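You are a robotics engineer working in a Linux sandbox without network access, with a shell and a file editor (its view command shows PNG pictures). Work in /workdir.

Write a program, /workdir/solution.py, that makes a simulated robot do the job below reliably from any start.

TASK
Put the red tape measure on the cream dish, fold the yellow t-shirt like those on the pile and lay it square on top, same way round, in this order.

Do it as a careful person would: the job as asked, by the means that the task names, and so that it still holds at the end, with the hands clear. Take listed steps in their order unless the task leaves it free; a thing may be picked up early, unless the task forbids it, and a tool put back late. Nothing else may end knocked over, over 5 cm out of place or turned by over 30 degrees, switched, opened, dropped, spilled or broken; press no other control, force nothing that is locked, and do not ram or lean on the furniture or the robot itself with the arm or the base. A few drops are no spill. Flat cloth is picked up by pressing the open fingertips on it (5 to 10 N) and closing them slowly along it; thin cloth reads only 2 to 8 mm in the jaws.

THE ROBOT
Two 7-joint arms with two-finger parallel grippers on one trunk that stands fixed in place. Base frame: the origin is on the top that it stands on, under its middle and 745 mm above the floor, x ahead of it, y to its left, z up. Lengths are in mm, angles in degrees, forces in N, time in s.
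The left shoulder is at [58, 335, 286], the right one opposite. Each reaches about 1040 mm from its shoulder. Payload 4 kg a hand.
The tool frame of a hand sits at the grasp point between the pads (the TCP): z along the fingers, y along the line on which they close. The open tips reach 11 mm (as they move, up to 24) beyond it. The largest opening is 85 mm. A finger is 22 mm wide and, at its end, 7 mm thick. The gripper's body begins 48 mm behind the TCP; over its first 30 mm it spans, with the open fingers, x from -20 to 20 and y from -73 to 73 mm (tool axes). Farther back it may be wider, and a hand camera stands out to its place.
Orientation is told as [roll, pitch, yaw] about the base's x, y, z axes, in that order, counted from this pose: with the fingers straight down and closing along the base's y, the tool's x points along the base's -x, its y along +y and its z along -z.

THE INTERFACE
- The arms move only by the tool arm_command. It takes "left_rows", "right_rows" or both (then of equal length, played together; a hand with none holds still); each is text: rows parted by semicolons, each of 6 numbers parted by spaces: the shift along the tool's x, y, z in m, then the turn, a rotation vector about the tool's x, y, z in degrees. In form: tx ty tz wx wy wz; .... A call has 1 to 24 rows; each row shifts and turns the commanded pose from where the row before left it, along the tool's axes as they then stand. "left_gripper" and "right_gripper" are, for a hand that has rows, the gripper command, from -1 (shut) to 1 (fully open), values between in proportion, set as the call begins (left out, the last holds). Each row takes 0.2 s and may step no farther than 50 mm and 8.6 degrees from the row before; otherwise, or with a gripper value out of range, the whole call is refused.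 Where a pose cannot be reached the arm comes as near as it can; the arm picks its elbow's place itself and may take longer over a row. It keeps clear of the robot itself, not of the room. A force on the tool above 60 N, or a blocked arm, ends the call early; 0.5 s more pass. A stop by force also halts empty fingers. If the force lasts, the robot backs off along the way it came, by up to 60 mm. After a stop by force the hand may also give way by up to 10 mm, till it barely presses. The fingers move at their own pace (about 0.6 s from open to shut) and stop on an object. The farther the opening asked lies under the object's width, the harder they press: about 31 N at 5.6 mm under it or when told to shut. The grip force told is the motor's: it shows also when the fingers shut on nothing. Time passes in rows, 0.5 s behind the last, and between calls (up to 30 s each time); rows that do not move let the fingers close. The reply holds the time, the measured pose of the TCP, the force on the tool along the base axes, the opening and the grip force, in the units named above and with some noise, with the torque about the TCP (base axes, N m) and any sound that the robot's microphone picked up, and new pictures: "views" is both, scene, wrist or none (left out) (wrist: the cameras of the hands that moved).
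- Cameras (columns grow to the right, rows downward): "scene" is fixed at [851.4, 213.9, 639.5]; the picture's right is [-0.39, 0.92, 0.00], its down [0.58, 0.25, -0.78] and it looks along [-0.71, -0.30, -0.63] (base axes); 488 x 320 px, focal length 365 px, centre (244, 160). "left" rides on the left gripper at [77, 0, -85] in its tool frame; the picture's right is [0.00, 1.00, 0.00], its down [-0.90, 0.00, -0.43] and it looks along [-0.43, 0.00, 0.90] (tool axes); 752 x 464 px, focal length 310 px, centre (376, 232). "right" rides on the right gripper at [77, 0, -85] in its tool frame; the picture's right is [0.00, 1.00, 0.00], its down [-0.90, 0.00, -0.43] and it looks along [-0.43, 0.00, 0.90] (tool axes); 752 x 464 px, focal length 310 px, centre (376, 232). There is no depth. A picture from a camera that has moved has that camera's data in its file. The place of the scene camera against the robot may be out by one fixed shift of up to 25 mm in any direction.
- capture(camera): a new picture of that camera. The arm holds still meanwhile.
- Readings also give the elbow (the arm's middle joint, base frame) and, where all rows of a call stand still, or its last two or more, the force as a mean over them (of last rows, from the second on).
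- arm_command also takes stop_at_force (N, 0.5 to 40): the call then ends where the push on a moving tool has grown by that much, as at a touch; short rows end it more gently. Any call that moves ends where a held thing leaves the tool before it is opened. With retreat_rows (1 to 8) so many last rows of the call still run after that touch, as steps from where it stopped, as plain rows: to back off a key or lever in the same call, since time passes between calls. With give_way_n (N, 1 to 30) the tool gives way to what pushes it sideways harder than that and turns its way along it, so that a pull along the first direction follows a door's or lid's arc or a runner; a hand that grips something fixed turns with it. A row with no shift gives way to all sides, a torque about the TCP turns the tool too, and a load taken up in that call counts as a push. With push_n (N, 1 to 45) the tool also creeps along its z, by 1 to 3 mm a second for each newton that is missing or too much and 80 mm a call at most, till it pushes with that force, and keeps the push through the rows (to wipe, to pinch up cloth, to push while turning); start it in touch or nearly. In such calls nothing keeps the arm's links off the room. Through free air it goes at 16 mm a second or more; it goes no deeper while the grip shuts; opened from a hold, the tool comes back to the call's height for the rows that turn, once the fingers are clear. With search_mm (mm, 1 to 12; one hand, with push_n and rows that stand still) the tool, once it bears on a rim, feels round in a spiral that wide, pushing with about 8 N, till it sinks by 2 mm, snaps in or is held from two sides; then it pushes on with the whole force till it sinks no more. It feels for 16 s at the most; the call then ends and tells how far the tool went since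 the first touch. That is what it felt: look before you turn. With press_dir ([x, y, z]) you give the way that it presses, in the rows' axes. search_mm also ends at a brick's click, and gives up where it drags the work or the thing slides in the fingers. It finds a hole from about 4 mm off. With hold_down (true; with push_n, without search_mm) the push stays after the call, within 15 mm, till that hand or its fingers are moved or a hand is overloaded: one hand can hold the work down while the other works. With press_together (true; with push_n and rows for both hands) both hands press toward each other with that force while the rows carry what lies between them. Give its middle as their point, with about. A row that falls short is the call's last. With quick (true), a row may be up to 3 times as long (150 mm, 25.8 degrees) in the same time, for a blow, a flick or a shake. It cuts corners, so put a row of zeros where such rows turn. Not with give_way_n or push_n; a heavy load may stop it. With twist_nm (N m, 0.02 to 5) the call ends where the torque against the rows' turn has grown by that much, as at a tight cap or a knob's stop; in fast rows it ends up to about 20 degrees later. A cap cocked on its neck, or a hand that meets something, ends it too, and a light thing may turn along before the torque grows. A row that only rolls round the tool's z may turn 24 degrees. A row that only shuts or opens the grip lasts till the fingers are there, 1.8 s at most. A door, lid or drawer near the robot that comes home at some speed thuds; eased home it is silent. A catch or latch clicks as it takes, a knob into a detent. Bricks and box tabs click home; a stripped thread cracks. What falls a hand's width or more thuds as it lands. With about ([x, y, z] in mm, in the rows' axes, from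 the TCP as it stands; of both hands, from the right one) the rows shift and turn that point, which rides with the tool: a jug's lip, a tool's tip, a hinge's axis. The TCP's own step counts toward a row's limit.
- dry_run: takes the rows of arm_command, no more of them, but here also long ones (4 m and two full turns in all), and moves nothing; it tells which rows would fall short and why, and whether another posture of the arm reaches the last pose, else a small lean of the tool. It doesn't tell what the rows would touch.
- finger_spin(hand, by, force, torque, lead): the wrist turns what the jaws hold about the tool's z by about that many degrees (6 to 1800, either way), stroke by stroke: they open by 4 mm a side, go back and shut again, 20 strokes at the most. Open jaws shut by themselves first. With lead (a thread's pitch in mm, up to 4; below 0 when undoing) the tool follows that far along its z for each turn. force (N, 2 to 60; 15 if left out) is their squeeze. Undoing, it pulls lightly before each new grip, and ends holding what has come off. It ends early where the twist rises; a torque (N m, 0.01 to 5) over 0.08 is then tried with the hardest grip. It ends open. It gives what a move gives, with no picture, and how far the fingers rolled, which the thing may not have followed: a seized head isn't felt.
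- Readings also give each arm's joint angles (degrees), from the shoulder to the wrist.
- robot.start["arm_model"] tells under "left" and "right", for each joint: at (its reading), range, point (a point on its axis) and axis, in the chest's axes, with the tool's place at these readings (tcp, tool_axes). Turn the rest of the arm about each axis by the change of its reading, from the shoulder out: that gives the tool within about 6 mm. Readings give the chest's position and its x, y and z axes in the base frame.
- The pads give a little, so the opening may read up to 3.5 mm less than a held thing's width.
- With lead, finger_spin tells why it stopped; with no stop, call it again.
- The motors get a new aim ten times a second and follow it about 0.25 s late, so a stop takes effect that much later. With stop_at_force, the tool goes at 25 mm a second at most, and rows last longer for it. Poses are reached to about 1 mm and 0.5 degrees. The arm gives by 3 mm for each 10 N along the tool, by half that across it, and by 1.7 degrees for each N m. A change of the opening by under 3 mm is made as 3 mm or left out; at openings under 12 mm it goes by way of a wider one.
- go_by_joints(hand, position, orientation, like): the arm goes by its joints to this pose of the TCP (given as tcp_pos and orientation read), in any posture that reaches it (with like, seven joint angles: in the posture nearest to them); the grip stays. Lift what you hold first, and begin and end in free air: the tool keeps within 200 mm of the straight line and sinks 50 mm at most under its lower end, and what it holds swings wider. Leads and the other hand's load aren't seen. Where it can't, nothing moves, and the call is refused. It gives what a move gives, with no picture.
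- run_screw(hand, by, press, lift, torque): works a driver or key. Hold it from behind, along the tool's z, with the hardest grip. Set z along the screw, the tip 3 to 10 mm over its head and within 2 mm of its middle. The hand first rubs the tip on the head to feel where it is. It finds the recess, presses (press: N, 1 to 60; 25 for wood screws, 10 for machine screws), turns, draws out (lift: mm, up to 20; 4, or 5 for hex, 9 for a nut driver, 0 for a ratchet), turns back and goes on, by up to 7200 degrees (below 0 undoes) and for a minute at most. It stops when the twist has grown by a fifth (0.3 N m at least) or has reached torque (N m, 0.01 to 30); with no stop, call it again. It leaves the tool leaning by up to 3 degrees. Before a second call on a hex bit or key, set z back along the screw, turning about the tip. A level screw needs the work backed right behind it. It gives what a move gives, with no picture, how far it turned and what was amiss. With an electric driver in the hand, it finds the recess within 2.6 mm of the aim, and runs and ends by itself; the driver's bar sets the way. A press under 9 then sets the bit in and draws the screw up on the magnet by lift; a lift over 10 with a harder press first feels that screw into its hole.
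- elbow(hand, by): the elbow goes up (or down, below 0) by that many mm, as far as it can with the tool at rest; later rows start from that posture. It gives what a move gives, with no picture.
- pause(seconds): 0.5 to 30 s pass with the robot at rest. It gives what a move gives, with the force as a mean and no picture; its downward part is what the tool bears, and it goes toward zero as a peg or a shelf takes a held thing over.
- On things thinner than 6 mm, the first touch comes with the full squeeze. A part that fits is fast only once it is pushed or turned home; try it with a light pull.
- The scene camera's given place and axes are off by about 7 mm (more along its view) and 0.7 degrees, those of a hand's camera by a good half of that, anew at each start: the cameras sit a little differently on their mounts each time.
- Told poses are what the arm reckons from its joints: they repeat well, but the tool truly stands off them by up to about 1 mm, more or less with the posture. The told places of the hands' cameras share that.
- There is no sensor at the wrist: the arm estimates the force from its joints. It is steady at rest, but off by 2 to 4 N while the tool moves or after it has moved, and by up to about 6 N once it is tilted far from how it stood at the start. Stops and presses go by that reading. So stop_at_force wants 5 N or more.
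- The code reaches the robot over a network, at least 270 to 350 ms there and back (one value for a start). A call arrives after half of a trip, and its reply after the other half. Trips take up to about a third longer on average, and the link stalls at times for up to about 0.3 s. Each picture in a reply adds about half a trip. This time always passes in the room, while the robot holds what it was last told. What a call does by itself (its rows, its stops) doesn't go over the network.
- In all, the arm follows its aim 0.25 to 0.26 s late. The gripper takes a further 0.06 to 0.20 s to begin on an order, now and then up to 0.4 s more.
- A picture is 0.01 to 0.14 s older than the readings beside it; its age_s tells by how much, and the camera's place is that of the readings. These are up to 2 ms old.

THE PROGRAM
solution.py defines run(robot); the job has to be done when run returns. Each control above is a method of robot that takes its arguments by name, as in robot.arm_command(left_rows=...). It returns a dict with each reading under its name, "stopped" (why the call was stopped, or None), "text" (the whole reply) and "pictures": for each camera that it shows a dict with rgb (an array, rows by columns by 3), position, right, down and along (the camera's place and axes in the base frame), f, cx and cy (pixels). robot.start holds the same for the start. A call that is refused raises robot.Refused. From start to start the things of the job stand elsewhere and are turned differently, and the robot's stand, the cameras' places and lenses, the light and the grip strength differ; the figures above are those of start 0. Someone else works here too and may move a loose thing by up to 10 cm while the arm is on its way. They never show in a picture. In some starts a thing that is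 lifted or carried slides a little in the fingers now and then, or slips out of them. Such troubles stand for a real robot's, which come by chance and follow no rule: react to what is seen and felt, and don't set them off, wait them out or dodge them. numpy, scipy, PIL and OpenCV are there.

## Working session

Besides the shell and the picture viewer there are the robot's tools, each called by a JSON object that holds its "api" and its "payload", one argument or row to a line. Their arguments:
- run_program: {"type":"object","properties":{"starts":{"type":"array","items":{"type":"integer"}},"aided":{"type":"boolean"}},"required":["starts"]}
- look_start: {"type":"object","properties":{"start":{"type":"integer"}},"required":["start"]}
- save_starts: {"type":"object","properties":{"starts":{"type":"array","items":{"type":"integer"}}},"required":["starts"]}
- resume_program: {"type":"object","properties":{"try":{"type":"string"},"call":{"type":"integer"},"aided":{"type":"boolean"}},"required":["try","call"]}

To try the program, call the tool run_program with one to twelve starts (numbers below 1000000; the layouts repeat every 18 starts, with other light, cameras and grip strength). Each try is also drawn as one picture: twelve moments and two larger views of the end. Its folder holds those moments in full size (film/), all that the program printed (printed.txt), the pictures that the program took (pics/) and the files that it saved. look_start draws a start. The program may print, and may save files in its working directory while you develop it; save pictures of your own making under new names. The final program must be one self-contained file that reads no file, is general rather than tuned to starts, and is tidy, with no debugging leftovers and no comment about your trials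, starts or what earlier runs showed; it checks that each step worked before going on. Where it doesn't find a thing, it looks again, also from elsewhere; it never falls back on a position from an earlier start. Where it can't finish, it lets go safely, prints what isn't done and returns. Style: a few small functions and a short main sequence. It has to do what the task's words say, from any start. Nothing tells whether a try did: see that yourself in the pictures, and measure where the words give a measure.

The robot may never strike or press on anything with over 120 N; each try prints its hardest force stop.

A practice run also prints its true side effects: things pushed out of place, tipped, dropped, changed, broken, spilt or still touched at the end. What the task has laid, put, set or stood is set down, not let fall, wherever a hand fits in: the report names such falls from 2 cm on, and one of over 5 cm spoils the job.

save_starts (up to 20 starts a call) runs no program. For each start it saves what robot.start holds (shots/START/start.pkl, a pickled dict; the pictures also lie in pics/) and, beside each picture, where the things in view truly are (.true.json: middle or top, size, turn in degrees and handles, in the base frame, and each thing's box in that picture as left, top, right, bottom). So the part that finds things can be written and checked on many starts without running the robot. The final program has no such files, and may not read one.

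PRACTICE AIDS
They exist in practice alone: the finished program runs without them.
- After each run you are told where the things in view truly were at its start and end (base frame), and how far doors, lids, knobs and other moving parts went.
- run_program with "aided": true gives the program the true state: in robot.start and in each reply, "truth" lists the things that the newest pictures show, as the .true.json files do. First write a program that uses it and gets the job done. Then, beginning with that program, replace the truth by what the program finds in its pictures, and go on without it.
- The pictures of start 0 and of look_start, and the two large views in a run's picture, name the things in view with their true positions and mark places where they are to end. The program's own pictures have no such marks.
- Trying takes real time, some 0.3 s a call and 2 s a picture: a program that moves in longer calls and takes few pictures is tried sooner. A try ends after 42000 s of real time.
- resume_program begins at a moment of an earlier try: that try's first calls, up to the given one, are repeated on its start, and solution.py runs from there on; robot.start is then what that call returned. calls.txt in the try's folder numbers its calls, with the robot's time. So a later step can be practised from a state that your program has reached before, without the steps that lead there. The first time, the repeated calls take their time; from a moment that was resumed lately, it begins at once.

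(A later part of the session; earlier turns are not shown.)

```bash
cd /workdir; echo ------; cat runs/023_start3/log.txt | cut -c1-220; echo -----; cat runs/023_start7/log.txt | cut -c1-220
```

```text
------
== survey call 0 t=0 real=0
  1 t=6  l:[411,246,406][-6,4,143] F[-1,1,-1] w85.1 r:[400,-320,396][-7,3,142] F[0,-3,-2] w85.1 
  2 t=7  l:[379,299,430][0,0,-180] F[2,2,-2] w85.1 r:[379,-300,430][0,0,-180] F[0,-2,-1] w85.1 
  3 pic#1 left
  4 pic#2 right
  5 t=12  l:[340,271,431][0,0,-95] F[2,1,-2] w85.1 r:[340,-270,430][0,0,95] F[0,-1,-2] w85.1 
  6 pic#3 left
  7 pic#4 right
  8 t=18  l:[421,250,430][0,0,95] F[0,1,-1] w85.1 r:[421,-250,430][0,0,-95] F[-3,0,-2] w85.1 
  9 pic#5 left
  10 pic#6 right
  11 t=22  l:[330,149,430][0,0,150] F[-1,2,0] w85.1 r:[330,-150,430][0,0,-150] F[0,-2,-1] w85.1 
  12 pic#7 left
  13 pic#8 right
  14 t=31  l:[527,320,308][0,0,180] F[0,2,-1] w85.1 r:[319,-420,338][0,0,180] F[-1,1,-1] w85.1 
  15 pic#9 left
  16 t=38  l:[64,214,311][8,2,8] F[0,3,-1] w85.1 r:[323,-423,341][0,0,-180] F[0,1,0] w85.1 
  17 t=39  l:[46,205,310][7,3,0] F[0,2,-1] w85.1 r:[322,-420,341][0,0,-180] F[0,0,-1] w85.1 
  18 pic#10 left
  19 t=44  l:[86,241,315][12,-2,27] F[-1,1,-2] w85.1 r:[312,-400,336][0,0,-180] F[0,-2,-2] w85.1  NOTE left hand out of reach, approached as far as the arm can: row 5 (row 5: the arm would meet the robot's body; short by
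Setback: an arm fell short
== survey call 19 t=44 real=40
  20 t=49  l:[381,300,429][0,0,-180] F[0,0,0] w85.1 r:[381,-301,430][0,0,-180] F[-2,-2,-4] w85.1 
  21 pic#11 left
  22 pic#12 right
  23 t=53  l:[339,269,430][0,0,-95] F[0,1,0] w85.1 r:[340,-270,430][0,0,95] F[1,1,0] w85.1 
  24 pic#13 left
  25 pic#14 right
  26 t=60  l:[421,250,430][0,0,94] F[1,1,-1] w85.1 r:[420,-250,430][0,0,-95] F[-3,-3,-2] w85.1 
  27 pic#15 left
  28 pic#16 right
  29 t=63  l:[330,149,430][0,0,150] F[2,2,-1] w85.1 r:[330,-150,430][0,0,-150] F[-1,-2,-2] w85.1 
  30 pic#17 left
  31 pic#18 right
  32 t=80  l:[47,208,310][7,3,0] F[0,2,-1] w85.1 r:[320,-420,340][0,0,-180] F[-1,0,-2] w85.1 
  33 pic#19 left
  34 t=82  l:[76,234,313][12,-1,20] F[-1,1,-1] w85.1 r:[313,-406,335][0,0,-180] F[-1,0,-1] w85.1  NOTE left hand out of reach, approached as far as the arm can: row 4 (row 4: the arm would meet the robot's body; short by
Setback: an arm fell short
Not done: the tape measure is not on the dish, and the t-shirt is not folded.
END
-----
== survey call 0 t=0 real=0
  1 t=6  l:[385,277,410][-4,3,150] F[0,0,-1] w85.2 r:[388,-275,406][4,3,-150] F[-2,0,1] w85.2 
  2 t=7  l:[380,300,430][0,0,180] F[1,-1,0] w85.2 r:[380,-300,430][0,0,180] F[-1,0,4] w85.2 
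  3 pic#1 left
  4 pic#2 right
  5 t=12  l:[341,270,430][0,0,-95] F[1,0,0] w85.2 r:[340,-270,430][0,0,95] F[0,0,0] w85.2 
  6 pic#3 left
  7 pic#4 right
  8 t=18  l:[419,250,430][0,0,95] F[1,0,-1] w85.2 r:[421,-250,430][0,0,-95] F[-3,-1,2] w85.2 
  9 pic#5 left
  10 pic#6 right
  11 t=22  l:[330,150,428][0,0,150] F[0,0,0] w85.2 r:[330,-150,430][0,0,-150] F[-3,0,2] w85.2 
  12 pic#7 left
  13 pic#8 right
  14 t=31  l:[190,510,310][0,0,-135] F[0,-1,0] w85.2 r:[320,-420,339][0,0,-180] F[0,-1,0] w85.2 
  15 pic#9 left
-> found pile [192, 522, 10] err [-2, -3]
  16 t=36  l:[124,385,309][15,-15,168] F[1,0,1] w85.2 r:[331,-421,339][0,0,-180] F[-1,0,0] w85.2  NOTE left hand out of reach, approached as far as the arm can: row 11 (row 11: the arm would meet the robot's body; short 
Setback: an arm fell short
== survey call 16 t=36 real=33
  17 t=37  l:[124,385,309][14,-14,168] F[1,0,0] w85.2 r:[331,-421,339][0,0,-180] F[-1,0,0] w85.2  NOTE left hand out of reach, approached as far as the arm can: row 1 (row 1: the arm would meet the robot's body; short by
Setback: an arm fell short
Not done: the tape measure is not on the dish, and the t-shirt is not folded.
END
```

```bash
cd /workdir/dev; wc -l parts/*; cat parts/a_geometry.py parts/b_vision.py
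```

```text
  145 parts/a_geometry.py
  148 parts/b_vision.py
  101 parts/c_table.py
  222 parts/d_arms.py
  110 parts/e_cloth.py
  143 parts/f_things.py
  105 parts/g_shirt.py
  215 parts/h_steps.py
 1189 total
"""Put the tape measure on the dish, then fold the t-shirt and lay it on the pile.

Lengths are in mm and angles in degrees. A garment's frame is (x, y, heading): its origin lies
midway between the collar's tips, its own y runs from there to the hem, along the heading.
"""
from collections import namedtuple
from itertools import product

import cv2
import numpy as np
from numpy.linalg import norm
from scipy.fft import dctn, idctn
from scipy.spatial import ConvexHull, cKDTree
from scipy.spatial.transform import Rotation

HANDS = ("left", "right")
LEFT, RIGHT = 0, 1
SIDE = (1, -1)
SHOULDERS = np.array([(60.0, 332.0, 290.0), (60.0, -332.0, 290.0)])
UPPER_ARM, FOREARM, TCP_TO_TIPS, WIDE_OPEN = 420.8, 314.4, 24.0, 85
FINGERS_DOWN = np.diag([-1.0, 1.0, -1.0])
FEET = [(0, 0, 45), (60, 332, 60), (60, -332, 60)]  # the trunk and the arms' bases: x, y, radius

HALF_WIDTH, FOLDED_LENGTH, PILE_HEIGHT = 90, 216, 55
DISH_RADIUS, DISH_HEIGHT, TAPE_RADIUS, TAPE_HEIGHT = 56, 23, 26, 20
HEM_HALF, LENGTH = 157, 425
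CUFF = (243, 112)
NECK = [(0, 12), (50, 0), (62, 15)]
OPEN_SIDE = NECK + [(128, 45), CUFF, (197, 183), (HEM_HALF, 173), (HEM_HALF, LENGTH)]
FOLDED_SIDE = NECK + [(HALF_WIDTH, 28), (HALF_WIDTH, LENGTH)]
PACKET_SIDE = NECK + [(HALF_WIDTH, 28), (HALF_WIDTH, FOLDED_LENGTH)]


class Setback(Exception):
    """A step did not work; the program looks again and goes on from what it finds."""


# ---------------------------------------------------------------- plane geometry

def vec(angle):
    return np.stack([np.cos(np.radians(angle)), np.sin(np.radians(angle))], -1)


def heading(v):
    return np.degrees(np.arctan2(v[..., 1], v[..., 0]))


def unit(v):
    return v / (norm(v, axis=-1, keepdims=True) + 1e-9)


def wrap(angle, period=360):
    return (angle + period / 2) % period - period / 2


def place(frame, points):
    """Points of a frame, in base coordinates."""
    points, turn = np.asarray(points, float), frame[..., 2]
    return frame[..., :2] + points[..., :1] * vec(turn - 90) + points[..., 1:] * vec(turn)


def local(frame, points):
    """Base coordinates, in a frame."""
    offset, turn = points[..., :2] - frame[..., :2], frame[..., 2]
    return np.stack([(offset * vec(turn - 90)).sum(-1), (offset * vec(turn)).sum(-1)], -1)


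def shifted(frame, point, turn=0):
    return np.array([*place(frame, point), frame[2] + turn])


def resample(polygon, step):
    ring = np.vstack([polygon, polygon[:1]])
    run_length = np.r_[0, np.cumsum(norm(np.diff(ring, axis=0), axis=1))]
    at = np.arange(0, run_length[-1], step)
    return np.stack([np.interp(at, run_length, ring[:, i]) for i in range(2)], 1)


def garment(plus_side, minus_side):
    return np.vstack([plus_side, np.array(minus_side[:0:-1]) * [-1.0, 1.0]])


def area(polygon):
    return cv2.contourArea(polygon.astype(np.float32))


def centroid(polygon):
    moments = cv2.moments(polygon.astype(np.float32))
    return np.array([moments["m10"], moments["m01"]]) / moments["m00"]


def depth_in(polygon, point):
    return cv2.pointPolygonTest(polygon.astype(np.float32), (float(point[0]), float(point[1])), True)


def corner(outline, direction):
    """The outline's farthest point that way, as a frame that points out of it."""
    tip = outline[np.argmax(outline @ vec(direction))]
    return np.array([*tip, heading(tip - outline[norm(outline - tip, axis=1) < 50].mean(0))])


def edge_near(outline, grip, straight):
    """The grip, moved on to the outline: straight along its heading, or else into a corner close by."""
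    across, out = local(grip, outline).T
    merit = np.where(np.hypot(across, out) < 40, out - 0.35 * np.abs(across), -np.inf)
    if merit.max() == -np.inf:
        raise Setback("the cloth's edge is not where it was")
    return shifted(grip, (0 if straight else across[merit.argmax()], out[merit.argmax()]))


def lack(shortfall):
    return np.maximum(shortfall, 0) ** 2 / 100


def minimise(cost, start, step, halvings):
    """Pattern search; cost takes many candidates at once."""
    moves = np.array(list(product(*((0, -size, size) if size else (0,) for size in step))), float)
    while halvings:
        costs = cost(start + moves)
        start = start + moves[costs.argmin()]
        if costs.argmin() == 0:
            moves, halvings = moves / 2, halvings - 1
    return start, costs[0]


def fit(outline, shape, headings):
    """The frame that lays the shape best on the outline, and the share of both that then agrees."""
    seen, model = resample(outline, 5), resample(shape, 2)
    tree, fits = cKDTree(model), []
    for start in headings:
        frame = np.array([0.0, 0.0, start])
        frame[:2] = centroid(outline) - place(frame, centroid(shape))
        for scale in np.geomspace(60, 10, 50):
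            gap, nearest = tree.query(local(frame, seen))
            weight = 1 / (1 + (gap / scale) ** 2) ** 2
            weight /= weight.sum()
            middle, pairs = weight @ seen, model[nearest]
            spread = (pairs - weight @ pairs).T @ ((seen - middle) * weight[:, None])
            frame[2] = 90 + np.degrees(np.arctan2(spread[0, 1] - spread[1, 0], np.trace(spread)))
            frame[:2] += middle - place(frame, weight @ pairs)
        back_gap = cKDTree(seen).query(place(frame, model))[0]
        fits.append((frame, min(np.mean(gap < 16), np.mean(back_gap < 16)) - gap.mean() / 1000))
    return max(fits, key=lambda found: found[1])


# ---------------------------------------------------------------- pictures

def disc(radius):
    return cv2.getStructuringElement(cv2.MORPH_ELLIPSE, (2 * radius + 1, 2 * radius + 1))


def grown(mask, radius):
    return cv2.dilate(mask.astype(np.uint8), disc(radius)) > 0


def unshaded(image):
    """The image rebuilt from its sharp edges alone, which takes soft shadows out."""
    across, down = np.diff(image, axis=1, append=image[:, -1:]), np.diff(image, axis=0, append=image[-1:])
    sharp = grown(np.hypot(across, down) > 0.06, 1)
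    source = np.diff(across * sharp, axis=1, prepend=0) + np.diff(down * sharp, axis=0, prepend=0)
    rows, columns = (2 * np.cos(np.pi * np.arange(n) / n) - 2 for n in image.shape)
    laplace = rows[:, None] + columns
    laplace[0, 0] = 1
    return idctn(dctn(source) / laplace)


def past_fingers(shape):
    """The pixels of a hand's camera that the open fingers do not hide."""
    half = np.array([(2, 2), (2, 385), (100, 345), (170, 312), (228, 268), (290, 268), (290, 350), (268, 415)])
    polygon = np.vstack([half, (half * [-1, 1] + [shape[1] - 1, 0])[::-1]])
    return cv2.fillPoly(np.zeros(shape, np.uint8), [polygon.astype(np.int32)], 1) > 0


class View:
    """A picture from a hand's camera, with heights counted from the table."""

    def __init__(self, picture, table):
        self.table = table
        self.eye = np.array(picture["position"]) - [0, 0, table.z]
        self.axes = np.array([picture["right"], picture["down"], picture["along"]])
        self.focal, self.centre = picture["f"], np.array([picture["cx"], picture["cy"]]) - 0.5
        self.rgb = picture["rgb"]
        red, green, blue = cv2.split(np.log(cv2.GaussianBlur(self.rgb.astype(np.float32), (0, 0), 1.3) + 3))
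        self.redness, self.yellowness = red - green, green - blue
        self.lightness, self.cloth = unshaded(green), unshaded(2 * green - blue)
        self.ground = self.at_height(np.dstack(np.indices(red.shape)[::-1]), 0)
        self.clear = past_fingers(red.shape)

    def at_height(self, pixels, height):
        rays = (pixels - self.centre) / self.focal @ self.axes[:2] + self.axes[2]
        return self.eye[:2] + rays[..., :2] * (height - self.eye[2]) / np.minimum(rays[..., 2:], -0.01)

    def sample(self, image, points, height=0):
        """The image's values at a grid of places, and 0 where they are out of view."""
        ahead = (points - self.eye[:2]) @ self.axes[:, :2].T + (height - self.eye[2]) * self.axes[:, 2]
        pixels = self.centre + self.focal * ahead[..., :2] / np.maximum(ahead[..., 2:], 1)
        return cv2.remap(image.astype(np.float32), pixels.astype(np.float32), None, cv2.INTER_LINEAR)

    def slant(self, points):
        return norm(points[..., :2] - self.eye[:2], axis=-1) / self.eye[2]

    def on_table(self):
        return self.clear & (self.table.margin(self.ground) > 3)

    def wood(self, image, percentile):
        """The image's value on the bare top."""
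        warm = self.on_table() & (self.redness + self.yellowness > 0.4) & (self.rgb[..., 0] > 40)
        return np.percentile(image[warm], percentile) if warm.any() else np.inf

    def blobs(self, mask, height, least_area):
        """For each patch of the mask on the table: its outline at that height, and its pixels."""
        mask = cv2.morphologyEx((mask & self.on_table()).astype(np.uint8), cv2.MORPH_OPEN, disc(2))
        for contour in cv2.findContours(mask, cv2.RETR_EXTERNAL, cv2.CHAIN_APPROX_NONE)[0]:
            outline = self.at_height(contour[:, 0], height)
            if area(outline) > least_area:
                yield outline, cv2.drawContours(np.zeros_like(mask), [contour], 0, 1, -1) > 0

    def red(self):
        """The pixels of the tape measure, and of the red rock printed on the shirts' fronts."""
        redder, yellower = (image - self.wood(image, 30) for image in (self.redness, self.yellowness))
        return (redder > np.maximum(0.4, yellower / 2)) & self.on_table()

    def cloths(self, height=4):
        """The yellow garments, as blobs."""
        level, red = self.cloth - self.wood(self.cloth, 12), grown(self.red(), 4)
        for _, inside in self.blobs((level > 0.55) & (self.yellowness > 0.55), height, 2500):
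            around = grown(inside, 3)
            ring = grown(inside, 14) & ~around & self.on_table()
            wood = np.median(level[ring]) if ring.any() else 0
            cut = wood + min((np.median(level[inside]) - wood) / 2, 0.7)
            yellow = self.yellowness > 0.6 * np.median(self.yellowness[inside])
            hull = cv2.fillConvexPoly(np.zeros(inside.shape, np.uint8), cv2.convexHull(cv2.findNonZero(inside.astype(np.uint8))), 1)
            yield from self.blobs(around & yellow & (level > cut) | red & (hull > 0), height, 2500)

    def rounds(self, mask, radius, height):
        """The middles of the round things of that size in the mask."""
        for outline, inside in self.blobs(mask, height, radius ** 2 / 2):
            hull = cv2.convexHull(outline.astype(np.float32))[:, 0].astype(float)
            frame = np.array([0, 0, heading(centroid(hull) - self.eye[:2])])
            low, high = local(frame, hull).min(0), local(frame, hull).max(0)
            width, length = (high - low) / (2 * radius)
            roundness = area(hull) / np.prod(high - low)
            if self.clear[grown(inside, 1)].all() and 0.8 < width < 1.2 and 0.8 < length < 1.5 and 0.7 < roundness < 0.88:
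                yield place(frame, ((low[0] + high[0]) / 2, high[1] - radius * min(width, length)))

    def tapes(self):
        return self.rounds(~grown(~grown(self.red(), 5), 5), TAPE_RADIUS, TAPE_HEIGHT - 3)

    def dishes(self):
        pale = (self.lightness - self.wood(self.lightness, 35) > 0.4) & (self.yellowness < 0.55)
        return [middle for middle in self.rounds(pale, DISH_RADIUS, DISH_HEIGHT - 1) if clearance(middle, FEET) > 40]

    def piles(self):
        """Each folded shirt that lies face up: its middle, and the heading away from its collar."""
        for outline, inside in self.cloths(PILE_HEIGHT - 8):
            rock = np.argwhere(self.red() & inside)[:, ::-1]
            if len(rock) > 30 and 25000 < area(outline) < 70000:
                guess = heading(self.at_height(rock, PILE_HEIGHT).mean(0) - centroid(outline)) + 45
                frame, agreement = fit(outline, garment(PACKET_SIDE, PACKET_SIDE), guess + np.array([-20, 0, 20]))
                if agreement > 0.85 - 0.5 * self.slant(frame):
                    yield shifted(frame, (0, FOLDED_LENGTH / 2))


class Chart:
    """A plan of the cloth on the table; each cell is taken from the view that sees it most steeply."""

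    def __init__(self, table):
        self.grid = np.dstack(np.mgrid[-200:1000:2.0, -900:900:2.0])
        self.beside_pile = clearance(self.grid, table.things["pile"]) > 12
        self.slant = np.where(table.margin(self.grid) > 3, np.inf, 0)
        self.cloth, self.print = np.zeros((2, *self.slant.shape), np.uint8)

    def add(self, view, height):
        cloth = np.zeros_like(view.clear)
        for _, inside in view.cloths():
            cloth |= inside
        slant = view.slant(self.grid)
        better = (view.sample(view.clear, self.grid, height) > 0.9) & (slant < np.minimum(self.slant, 0.9))
        self.slant[better] = slant[better]
        for plan, mask in ((self.cloth, cloth), (self.print, cloth & view.red())):
            plan[better] = (self.beside_pile & (view.sample(mask, self.grid, height) > 0.5))[better]

    def garment_near(self, spot):
        """Its outline, those points of it that border on what was not seen, and whether its print shows."""
        cloth = cv2.morphologyEx(self.cloth, cv2.MORPH_OPEN, disc(2))
        rings = [tuple(ring[:, 0, ::-1].T) for ring in cv2.findContours(cloth, cv2.RETR_EXTERNAL, cv2.CHAIN_APPROX_NONE)[0]]
        rings = [ring for ring in rings if area(self.grid[ring]) > 12000]
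        if not rings:
            return None, [], False
        ring = max(rings, key=lambda ring: depth_in(self.grid[ring], spot))
        return self.grid[ring], self.grid[ring][grown(self.slant == np.inf, 2)[ring]], self.print.sum() > 100
```

```bash
cd /workdir/dev; cat parts/c_table.py parts/d_arms.py
```

```text
# ---------------------------------------------------------------- the table and the room on it

def clearance(points, discs):
    discs = np.array(discs, float)
    return (norm(points[..., None, :2] - discs[:, :2], axis=-1) - discs[:, 2]).min(-1)


def colour_steps(view, grid):
    """For each cell of the table's plane: the strength (to 1) and doubled direction of a step in colour."""
    red, green, blue = cv2.split(np.log(cv2.blur(cv2.medianBlur(view.rgb, 7).astype(np.float32), (3, 3)) + 6))
    seen = ~grown(view.sample(view.clear, grid) < 0.5, 3)
    step = 0
    for channel in (green, 2 * (red - green), green - blue):
        along_x, along_y = np.gradient(cv2.GaussianBlur(view.sample(channel, grid), (0, 0), 0.8))
        step = step + (along_x + 1j * along_y) ** 2
    return seen * np.clip(np.abs(step) ** 0.5 / 0.03 - 1, 0, 1) * np.exp(1j * np.angle(step))


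def remoteness(hand, spots):
    """How hard it is for an upright hand to work at these spots."""
    reach = norm(spots - SHOULDERS[hand, :2], axis=-1)
    return lack(250 - reach) / 6 + lack(reach - 690) / 2 + lack(70 - clearance(spots, FEET)) + lack(70 - spots[..., 0]) / 2


def awkwardness(pairs):
    """How hard it is for the left and the right hand to work at these pairs of spots together."""
    arms = pairs - SHOULDERS[:, :2]
    across = pairs[..., ::-1, :] - SHOULDERS[:, :2]
    along = np.clip((across * arms).sum(-1) / (arms ** 2 + 1).sum(-1), 0, 1)
    in_the_way = lack(140 - norm(across - along[..., None] * arms, axis=-1)).sum(-1)
    crossed = lack(10 + (norm(arms, axis=-1) - norm(across, axis=-1)).sum(-1))
    return in_the_way + crossed + remoteness(LEFT, pairs[..., LEFT, :]) + remoteness(RIGHT, pairs[..., RIGHT, :])


def handling(frames, holds, first_hands=(LEFT, RIGHT)):
    """The awkwardness of a series of two-handed holds in each frame; first_hands may take the first spot of each."""
    pairs = place(frames[:, None, None], holds)
    return np.min([awkwardness(pairs[:, :, ::SIDE[hand]]).sum(-1) for hand in first_hands], 0)


class Table:
    """The top's height in the base frame, its edges as outward normals and distances, and what stands on it."""

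    def __init__(self):
        self.z, self.normals, self.distances = -4.0, vec(np.arange(0, 360, 90)), np.full(4, 1200.0)
        self.things = {"robot": FEET}

    def margin(self, points):
        return (self.distances - points @ self.normals.T).min(-1)

    def discs(self):
        return np.vstack(list(self.things.values())).astype(float)

    def room(self, points):
        return np.minimum(self.margin(points), clearance(points, self.discs()))

    def spots(self, spacing):
        """Places all over the part of the top that the hands reach."""
        spots = np.array(list(product(range(30, 850, spacing), range(-750, 751, spacing))), float)
        return spots[(self.margin(spots) > 50) & (np.minimum(remoteness(LEFT, spots), remoteness(RIGHT, spots)) < 10)]

    def crowding(self, frames, zone, may_overhang=False):
        """How far a convex zone of each frame runs into things or over the edge."""
        sides, discs = ConvexHull(zone).equations, self.discs()
        outside = (local(frames[:, None], discs) @ sides[:, :2].T + sides[:, 2]).max(-1)
        gaps = [(outside - discs[:, 2]).min(-1)]
        if not may_overhang:
            gaps.append(self.margin(place(frames[:, None], zone)).min(-1))
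        return sum(lack(10 - gap) + lack(50 - gap) / 40 for gap in gaps)

    def best_site(self, cost):
        """The frame on the table with the least cost, and that cost."""
        spots = self.spots(40)
        frames = np.vstack([np.c_[spots - LENGTH / 2 * vec(turn), np.full(len(spots), turn)] for turn in range(0, 360, 20)])
        starts = frames[np.argsort(cost(frames))[:8]]
        return min((minimise(cost, start, (16, 16, 6), 3) for start in starts), key=lambda found: found[1])

    def find_edges(self, views):
        """An edge is a long straight step in colour that two views put in the same place."""
        cell, shortest = 4.0, 200
        grid = np.dstack(np.mgrid[-500:1100:cell, -1000:1000:cell])
        steps = np.array([colour_steps(view, grid) for view in views])
        marked = (np.abs(steps) > 0.2).sum(0) >= 2
        points, steps = grid[marked], steps[:, marked]
        best = (0, self.normals, self.distances)
        for angle in np.arange(0, 90, 0.5):
            normals, distances, total = vec(angle + np.arange(0, 360, 90)), [], 0
            for normal in normals:
                agree = np.clip(4 * (steps / complex(*normal) ** 2).real - 3 * np.abs(steps), 0, 1)
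                least = max(normal @ foot[:2] + foot[2] for foot in FEET) - 15
                edges = np.arange(least, least + 900, cell)
                length = cell * np.histogram(points @ normal, edges, weights=np.sort(agree, 0)[-2])[0]
                length = np.convolve(length, [0.25, 0.5, 0.25], "same")
                first = np.argmax(length > max(shortest, 0.6 * length.max()))
                peak = first + np.argmax(length[first:first + 4])
                distances.append(edges[peak] + cell / 2 if length[peak] > shortest else 1200.0)
                total += length[peak]
            best = max(best, (total, normals, np.array(distances)), key=lambda found: found[0])
        _, self.normals, self.distances = best


# ---------------------------------------------------------------- the arms

# The robot's shape as balls (x, y, z, radius): a hand in its own axes from the fingertips, and what is fixed.
HAND_BALLS = np.array([(0, 0, -15, 15), (0, 35, -85, 28), (0, -35, -85, 28), (70, 0, -120, 34),
                       (0, 0, -140, 48), (0, 0, -200, 52), (0, 0, -265, 54), (0, 0, -334, 60)], float)
FIXED_BALLS = np.array([(0, 0, z, 45 if z < 100 else 34) for z in range(20, 900, 55)] +
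                       [(60, y, z, 58) for y in (332, -332) for z in range(40, 300, 62)], float)
ARM_RADII = np.r_[HAND_BALLS[:, 3], np.full(10, 60)]


def pose(spot, height, yaw, lean=(0, 0)):
    """Where the fingertips are, the yaw, and the way (in degrees) that the fingers point off the vertical."""
    return np.array([spot[0], spot[1], height, yaw, *lean], float)


def parked(hand):
    return pose((320, 420 * SIDE[hand]), 320, 180)


def easy_yaw(hand, spot, yaw, period=360):
    """The yaw, give or take whole periods, that is nearest to the middle of the wrist's range."""
    middle = heading(spot[:2] - SHOULDERS[hand, :2]) + 180
    return middle + wrap(yaw - middle, period)


def tool_axes(poses):
    lean = Rotation.from_rotvec(poses[:, 4:] @ [[0, -1, 0], [1, 0, 0]], degrees=True)
    return (lean * Rotation.from_euler("z", poses[:, 3:4], degrees=True)).as_matrix() @ FINGERS_DOWN


def overlap(balls, radii, others, other_radii):
    gaps = norm(balls[..., None, :] - others[..., None, :, :], axis=-1) - radii[:, None] - other_radii
    return lack(-gaps.min((-1, -2)))


def arm_shape(hand, poses):
    """The arm's balls, elbow up, and by how much each pose overtaxes its joints or meets what is fixed."""
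    axes = tool_axes(poses)
    balls = poses[:, None, :3] + HAND_BALLS[:, :3] @ axes.transpose(0, 2, 1)
    wrist = balls[:, -1] - SHOULDERS[hand]
    span, out = norm(wrist, axis=1), unit(wrist)
    along = np.minimum((UPPER_ARM ** 2 - FOREARM ** 2 + span ** 2) / (2 * span), UPPER_ARM)[:, None]
    elbow = along * out + np.sqrt(UPPER_ARM ** 2 - along ** 2) * unit([0, 0, 1] - out * out[:, 2:])
    forearm = np.einsum("ni,nij->nj", unit(wrist - elbow), axes)
    bend = np.degrees(np.arccos(forearm[:, 2]))
    twist = poses[:, 3] - heading(wrist) - 180
    twist = twist + wrap(heading(forearm) - twist)
    shares = np.arange(1, 6)[:, None] / 5
    links = np.hstack([wrist[:, None] + shares * (elbow - wrist)[:, None], (1 - shares) * elbow[:, None]])
    balls = np.hstack([balls, SHOULDERS[hand] + links])
    joints = lack(span - 712) + lack(262 - span) + lack(160 - norm(wrist[:, :2], axis=1)) + lack(-wrist[:, 0])
    joints += 16 * lack(bend - 110) + 4 * lack(18 - bend) + lack(np.abs(twist) - 115) / 4
    low = lack(HAND_BALLS[1:, 3] + 10 - balls[:, 1:len(HAND_BALLS), 2]).max(1)
    return balls, joints + low + overlap(balls[:, :12], ARM_RADII[:12], FIXED_BALLS[:, :3], FIXED_BALLS[:, 3])


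def strain(pairs):
    (left, left_strain), (right, right_strain) = arm_shape(LEFT, pairs[:, LEFT]), arm_shape(RIGHT, pairs[:, RIGHT])
    return left_strain + right_strain + overlap(left, ARM_RADII, right, ARM_RADII)


def settle(pair, hands, first_leans):
    """The two poses with the given hands leant as little as lets the arms take them, and the cost of that."""
    def leant(leans):
        return np.dstack([np.broadcast_to(pair[:, :4], (len(leans), 2, 4)), leans.reshape(-1, 2, 2)])

    def cost(leans):
        change = leans.reshape(-1, 2, 2) - pair[:, 4:]
        one_finger_up = (change * vec(pair[:, 3] + 90)).sum(-1) ** 2 * 20 * np.exp(-pair[:, 2] / 25)
        return ((change ** 2).sum(-1) + one_finger_up).sum(-1) / 100 + 50 * strain(leant(leans))

    if strain(pair[None])[0] < 0.01:
        return pair, 0.0
    free = np.repeat([hand in hands for hand in (LEFT, RIGHT)], 2)
    leans, least = minimise(cost, np.where(free, first_leans.ravel(), pair[:, 4:].ravel()), 8 * free, 4)
    return leant(leans[None])[0], least


def between(start, end, share):
    """Part of the way from one pair of poses to another, with the line between the hands turning evenly."""
    pair = start + share * (end - start)
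    lines = np.array([start[LEFT, :2] - start[RIGHT, :2], end[LEFT, :2] - end[RIGHT, :2]])
    weights = np.array([1 - share, share])
    half = weights @ norm(lines, axis=1) / 2 * vec(90 + weights @ wrap(heading(lines) - 90))
    pair[:, :2] = pair[:, :2].mean(0) + [half, -half]
    return pair


def keyframes(paths, others):
    """Each hand's poses, paired with the other hand's."""
    count = len(next(iter(paths.values())))
    return np.stack([paths[hand] if hand in paths else [others[hand]] * count for hand in (LEFT, RIGHT)], 1)


def route(start, paths, step):
    """Pairs of poses along the paths, no farther apart than a row may step."""
    coarse = [start]
    for key in keyframes(paths, start):
        last = coarse[-1]
        key = settle(key, paths, last[:, 4:])[0]
        count = int(max(norm((key - last)[:, :3], axis=1).max() / step, np.abs(key - last)[:, 3].max() / 16)) + 1
        for share in np.arange(1, count) / count:
            pair = between(last, key, share) if len(paths) == 2 else last + share * (key - last)
            coarse.append(settle(pair, paths, pair[:, 4:])[0])
        coarse.append(key)
    if strain(np.array(coarse))[2:].max(initial=0) > 6:
        raise Setback("the arms have no way there")
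    fine = [start]
    for last, pair in zip(coarse, coarse[1:]):
        change = pair - last
        turn = Rotation.from_matrix(tool_axes(last).transpose(0, 2, 1) @ tool_axes(pair)).magnitude()
        count = int(max(norm(change[:, :3], axis=1).max() / 46, np.degrees(turn).max() / 8.3)) + 1
        fine += [last + change * share for share in np.arange(1, count + 1) / count]
    return np.array(fine)


def rows(poses):
    axes = tool_axes(poses)
    shifts = np.einsum("ni,nij->nj", np.diff(poses[:, :3] - TCP_TO_TIPS * axes[:, :, 2], axis=0), axes[:-1])
    turns = Rotation.from_matrix(axes[:-1].transpose(0, 2, 1) @ axes[1:]).as_rotvec(degrees=True)
    return [" ".join(f"{value:.6f}" for value in row) for row in np.hstack([shifts / 1000, turns])]


class Arms:
    """Both arms. A path is a list of poses, and paths are given as {hand: path}."""

    def __init__(self, robot, table):
        self.robot, self.table, self.reading = robot, table, robot.start
        self.holding = set()
        self.poses = np.array([pose(self.read(hand, "tcp_pos"), 0, 0) for hand in (LEFT, RIGHT)])
        for hand in (LEFT, RIGHT):
            azimuth = heading(self.poses[hand, :2] - SHOULDERS[hand, :2])
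            self.poses[hand, 3] = azimuth + 180 - SIDE[hand] * self.read(hand, "joint angles")[6]
        self.take(robot.start)

    def read(self, hand, name):
        return np.array(self.reading[f"{HANDS[hand]}_{name}"], float)

    def take(self, reading):
        self.reading = reading
        for hand in (LEFT, RIGHT):
            turn = Rotation.from_euler("xyz", self.read(hand, "orientation"), degrees=True)
            fingers = turn.apply([0, 0, -1])
            lean = unit(fingers[:2]) * np.degrees(np.arctan2(norm(fingers[:2]), -fingers[2]))
            yaw = heading((Rotation.from_rotvec([-lean[1], lean[0], 0], degrees=True) * turn).apply([1, 0, 0]))
            tips = self.read(hand, "tcp_pos") + TCP_TO_TIPS * fingers
            self.poses[hand] = pose(tips, tips[2] - self.table.z, self.poses[hand, 3] + wrap(yaw - self.poses[hand, 3]), lean)

    def send(self, hand_rows, opening=None, **options):
        for first in range(0, len(next(iter(hand_rows.values()))), 24):
            call = {f"{HANDS[hand]}_rows": ";".join(own[first:first + 24]) for hand, own in hand_rows.items()}
            if opening is not None and first == 0:
                call.update({f"{HANDS[hand]}_gripper": 2 * opening / WIDE_OPEN - 1 for hand in hand_rows})
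            self.take(self.robot.arm_command(**call, **options))
            if any(self.read(hand, "gripper_width") < 0.7 for hand in self.holding):
                raise Setback("a hand has lost its hold")
            if self.reading["stopped"]:
                if "stop_at_force" in options and "as much as" in self.reading["stopped"]:
                    return
                raise Setback(self.reading["stopped"])
            if "out of reach" in self.reading["text"]:
                raise Setback("an arm fell short")

    def move(self, paths, opening=None, step=45, rest=0, **options):
        pairs = route(self.poses, paths, step)
        self.send({hand: rows(pairs[:, hand]) + ["0 0 0 0 0 0"] * rest for hand in paths}, opening, **options)

    def stay(self, hands, count, opening=None, **options):
        self.send({hand: ["0 0 0 0 0 0"] * count for hand in hands}, opening, **options)

    def raised(self, hand, height):
        return pose(self.poses[hand], height, self.poses[hand, 3])

    def unwind(self, hand):
        """Turns the two shoulder joints back where they have wound up against each other."""
        angles = self.read(hand, "joint angles")
        if abs(angles[2]) > 60:
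            azimuth = heading(self.poses[hand, :2] - SHOULDERS[hand, :2])
            like = [-SIDE[hand] * azimuth, 0, 0, angles[3], 0, angles[5], angles[6]]
            try:
                self.take(self.robot.go_by_joints(hand=HANDS[hand], position=self.read(hand, "tcp_pos").tolist(),
                                                  orientation=self.read(hand, "orientation").tolist(), like=np.array(like).tolist()))
            except self.robot.Refused:
                pass

    def easiest(self, options):
        """Of several sets of paths, the one that needs the least leaning and travel."""
        def cost(paths):
            keys = keyframes(paths, [self.poses[hand] if hand in self.holding else parked(hand) for hand in (LEFT, RIGHT)])
            keys = keys[np.unique(np.linspace(0, len(keys) - 1, 5).round().astype(int))]
            travel = sum(norm((keys[0, hand] - self.poses[hand])[:4] * [1, 1, 1, 3]) for hand in paths)
            twist = sum(np.abs(keys[:, hand, 3] - heading(keys[:, hand, :2] - SHOULDERS[hand, :2]) - 180).max() for hand in paths)
            return sum(settle(key, paths, key[:, 4:])[1] for key in keys) + travel / 2000 + twist / 300
        return min(options, key=cost)

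    def approach(self, poses, opening=WIDE_OPEN):
        """Brings empty hands to poses in free air, and an idle hand out of their way."""
        poses = {hand: poses.get(hand, parked(hand)) for hand in (LEFT, RIGHT) if hand not in self.holding}
        self.move({hand: [self.raised(hand, max(self.poses[hand, 2], 130)), end] for hand, end in poses.items()}, opening)
        for hand, end in poses.items():
            if np.array_equal(end, parked(hand)):
                self.unwind(hand)

    def view(self, hand):
        return View(self.robot.capture(camera=HANDS[hand])["pictures"][HANDS[hand]], self.table)

    def look(self, spot, height=290):
        """A view of the spot from straight above."""
        options = [{hand: [pose(spot[:2] + 15 * vec(yaw), height, easy_yaw(hand, spot, yaw))]}
                   for hand in (LEFT, RIGHT) if hand not in self.holding for yaw in range(0, 360, 45)]
        (hand, path), = self.easiest(options).items()
        self.approach({hand: path[0]})
        return self.view(hand)

    def release(self, ways, opening=28):
        """Opens the hands and draws each away along its own heading, then up."""
        self.holding.clear()
        self.stay(ways, 1, opening)
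        self.move({hand: [self.poses[hand] + pose(out * vec(way), up, 0) for out, up in ((18, 5), (40, 15), (45, 100))]
                   for hand, way in ways.items()})
```

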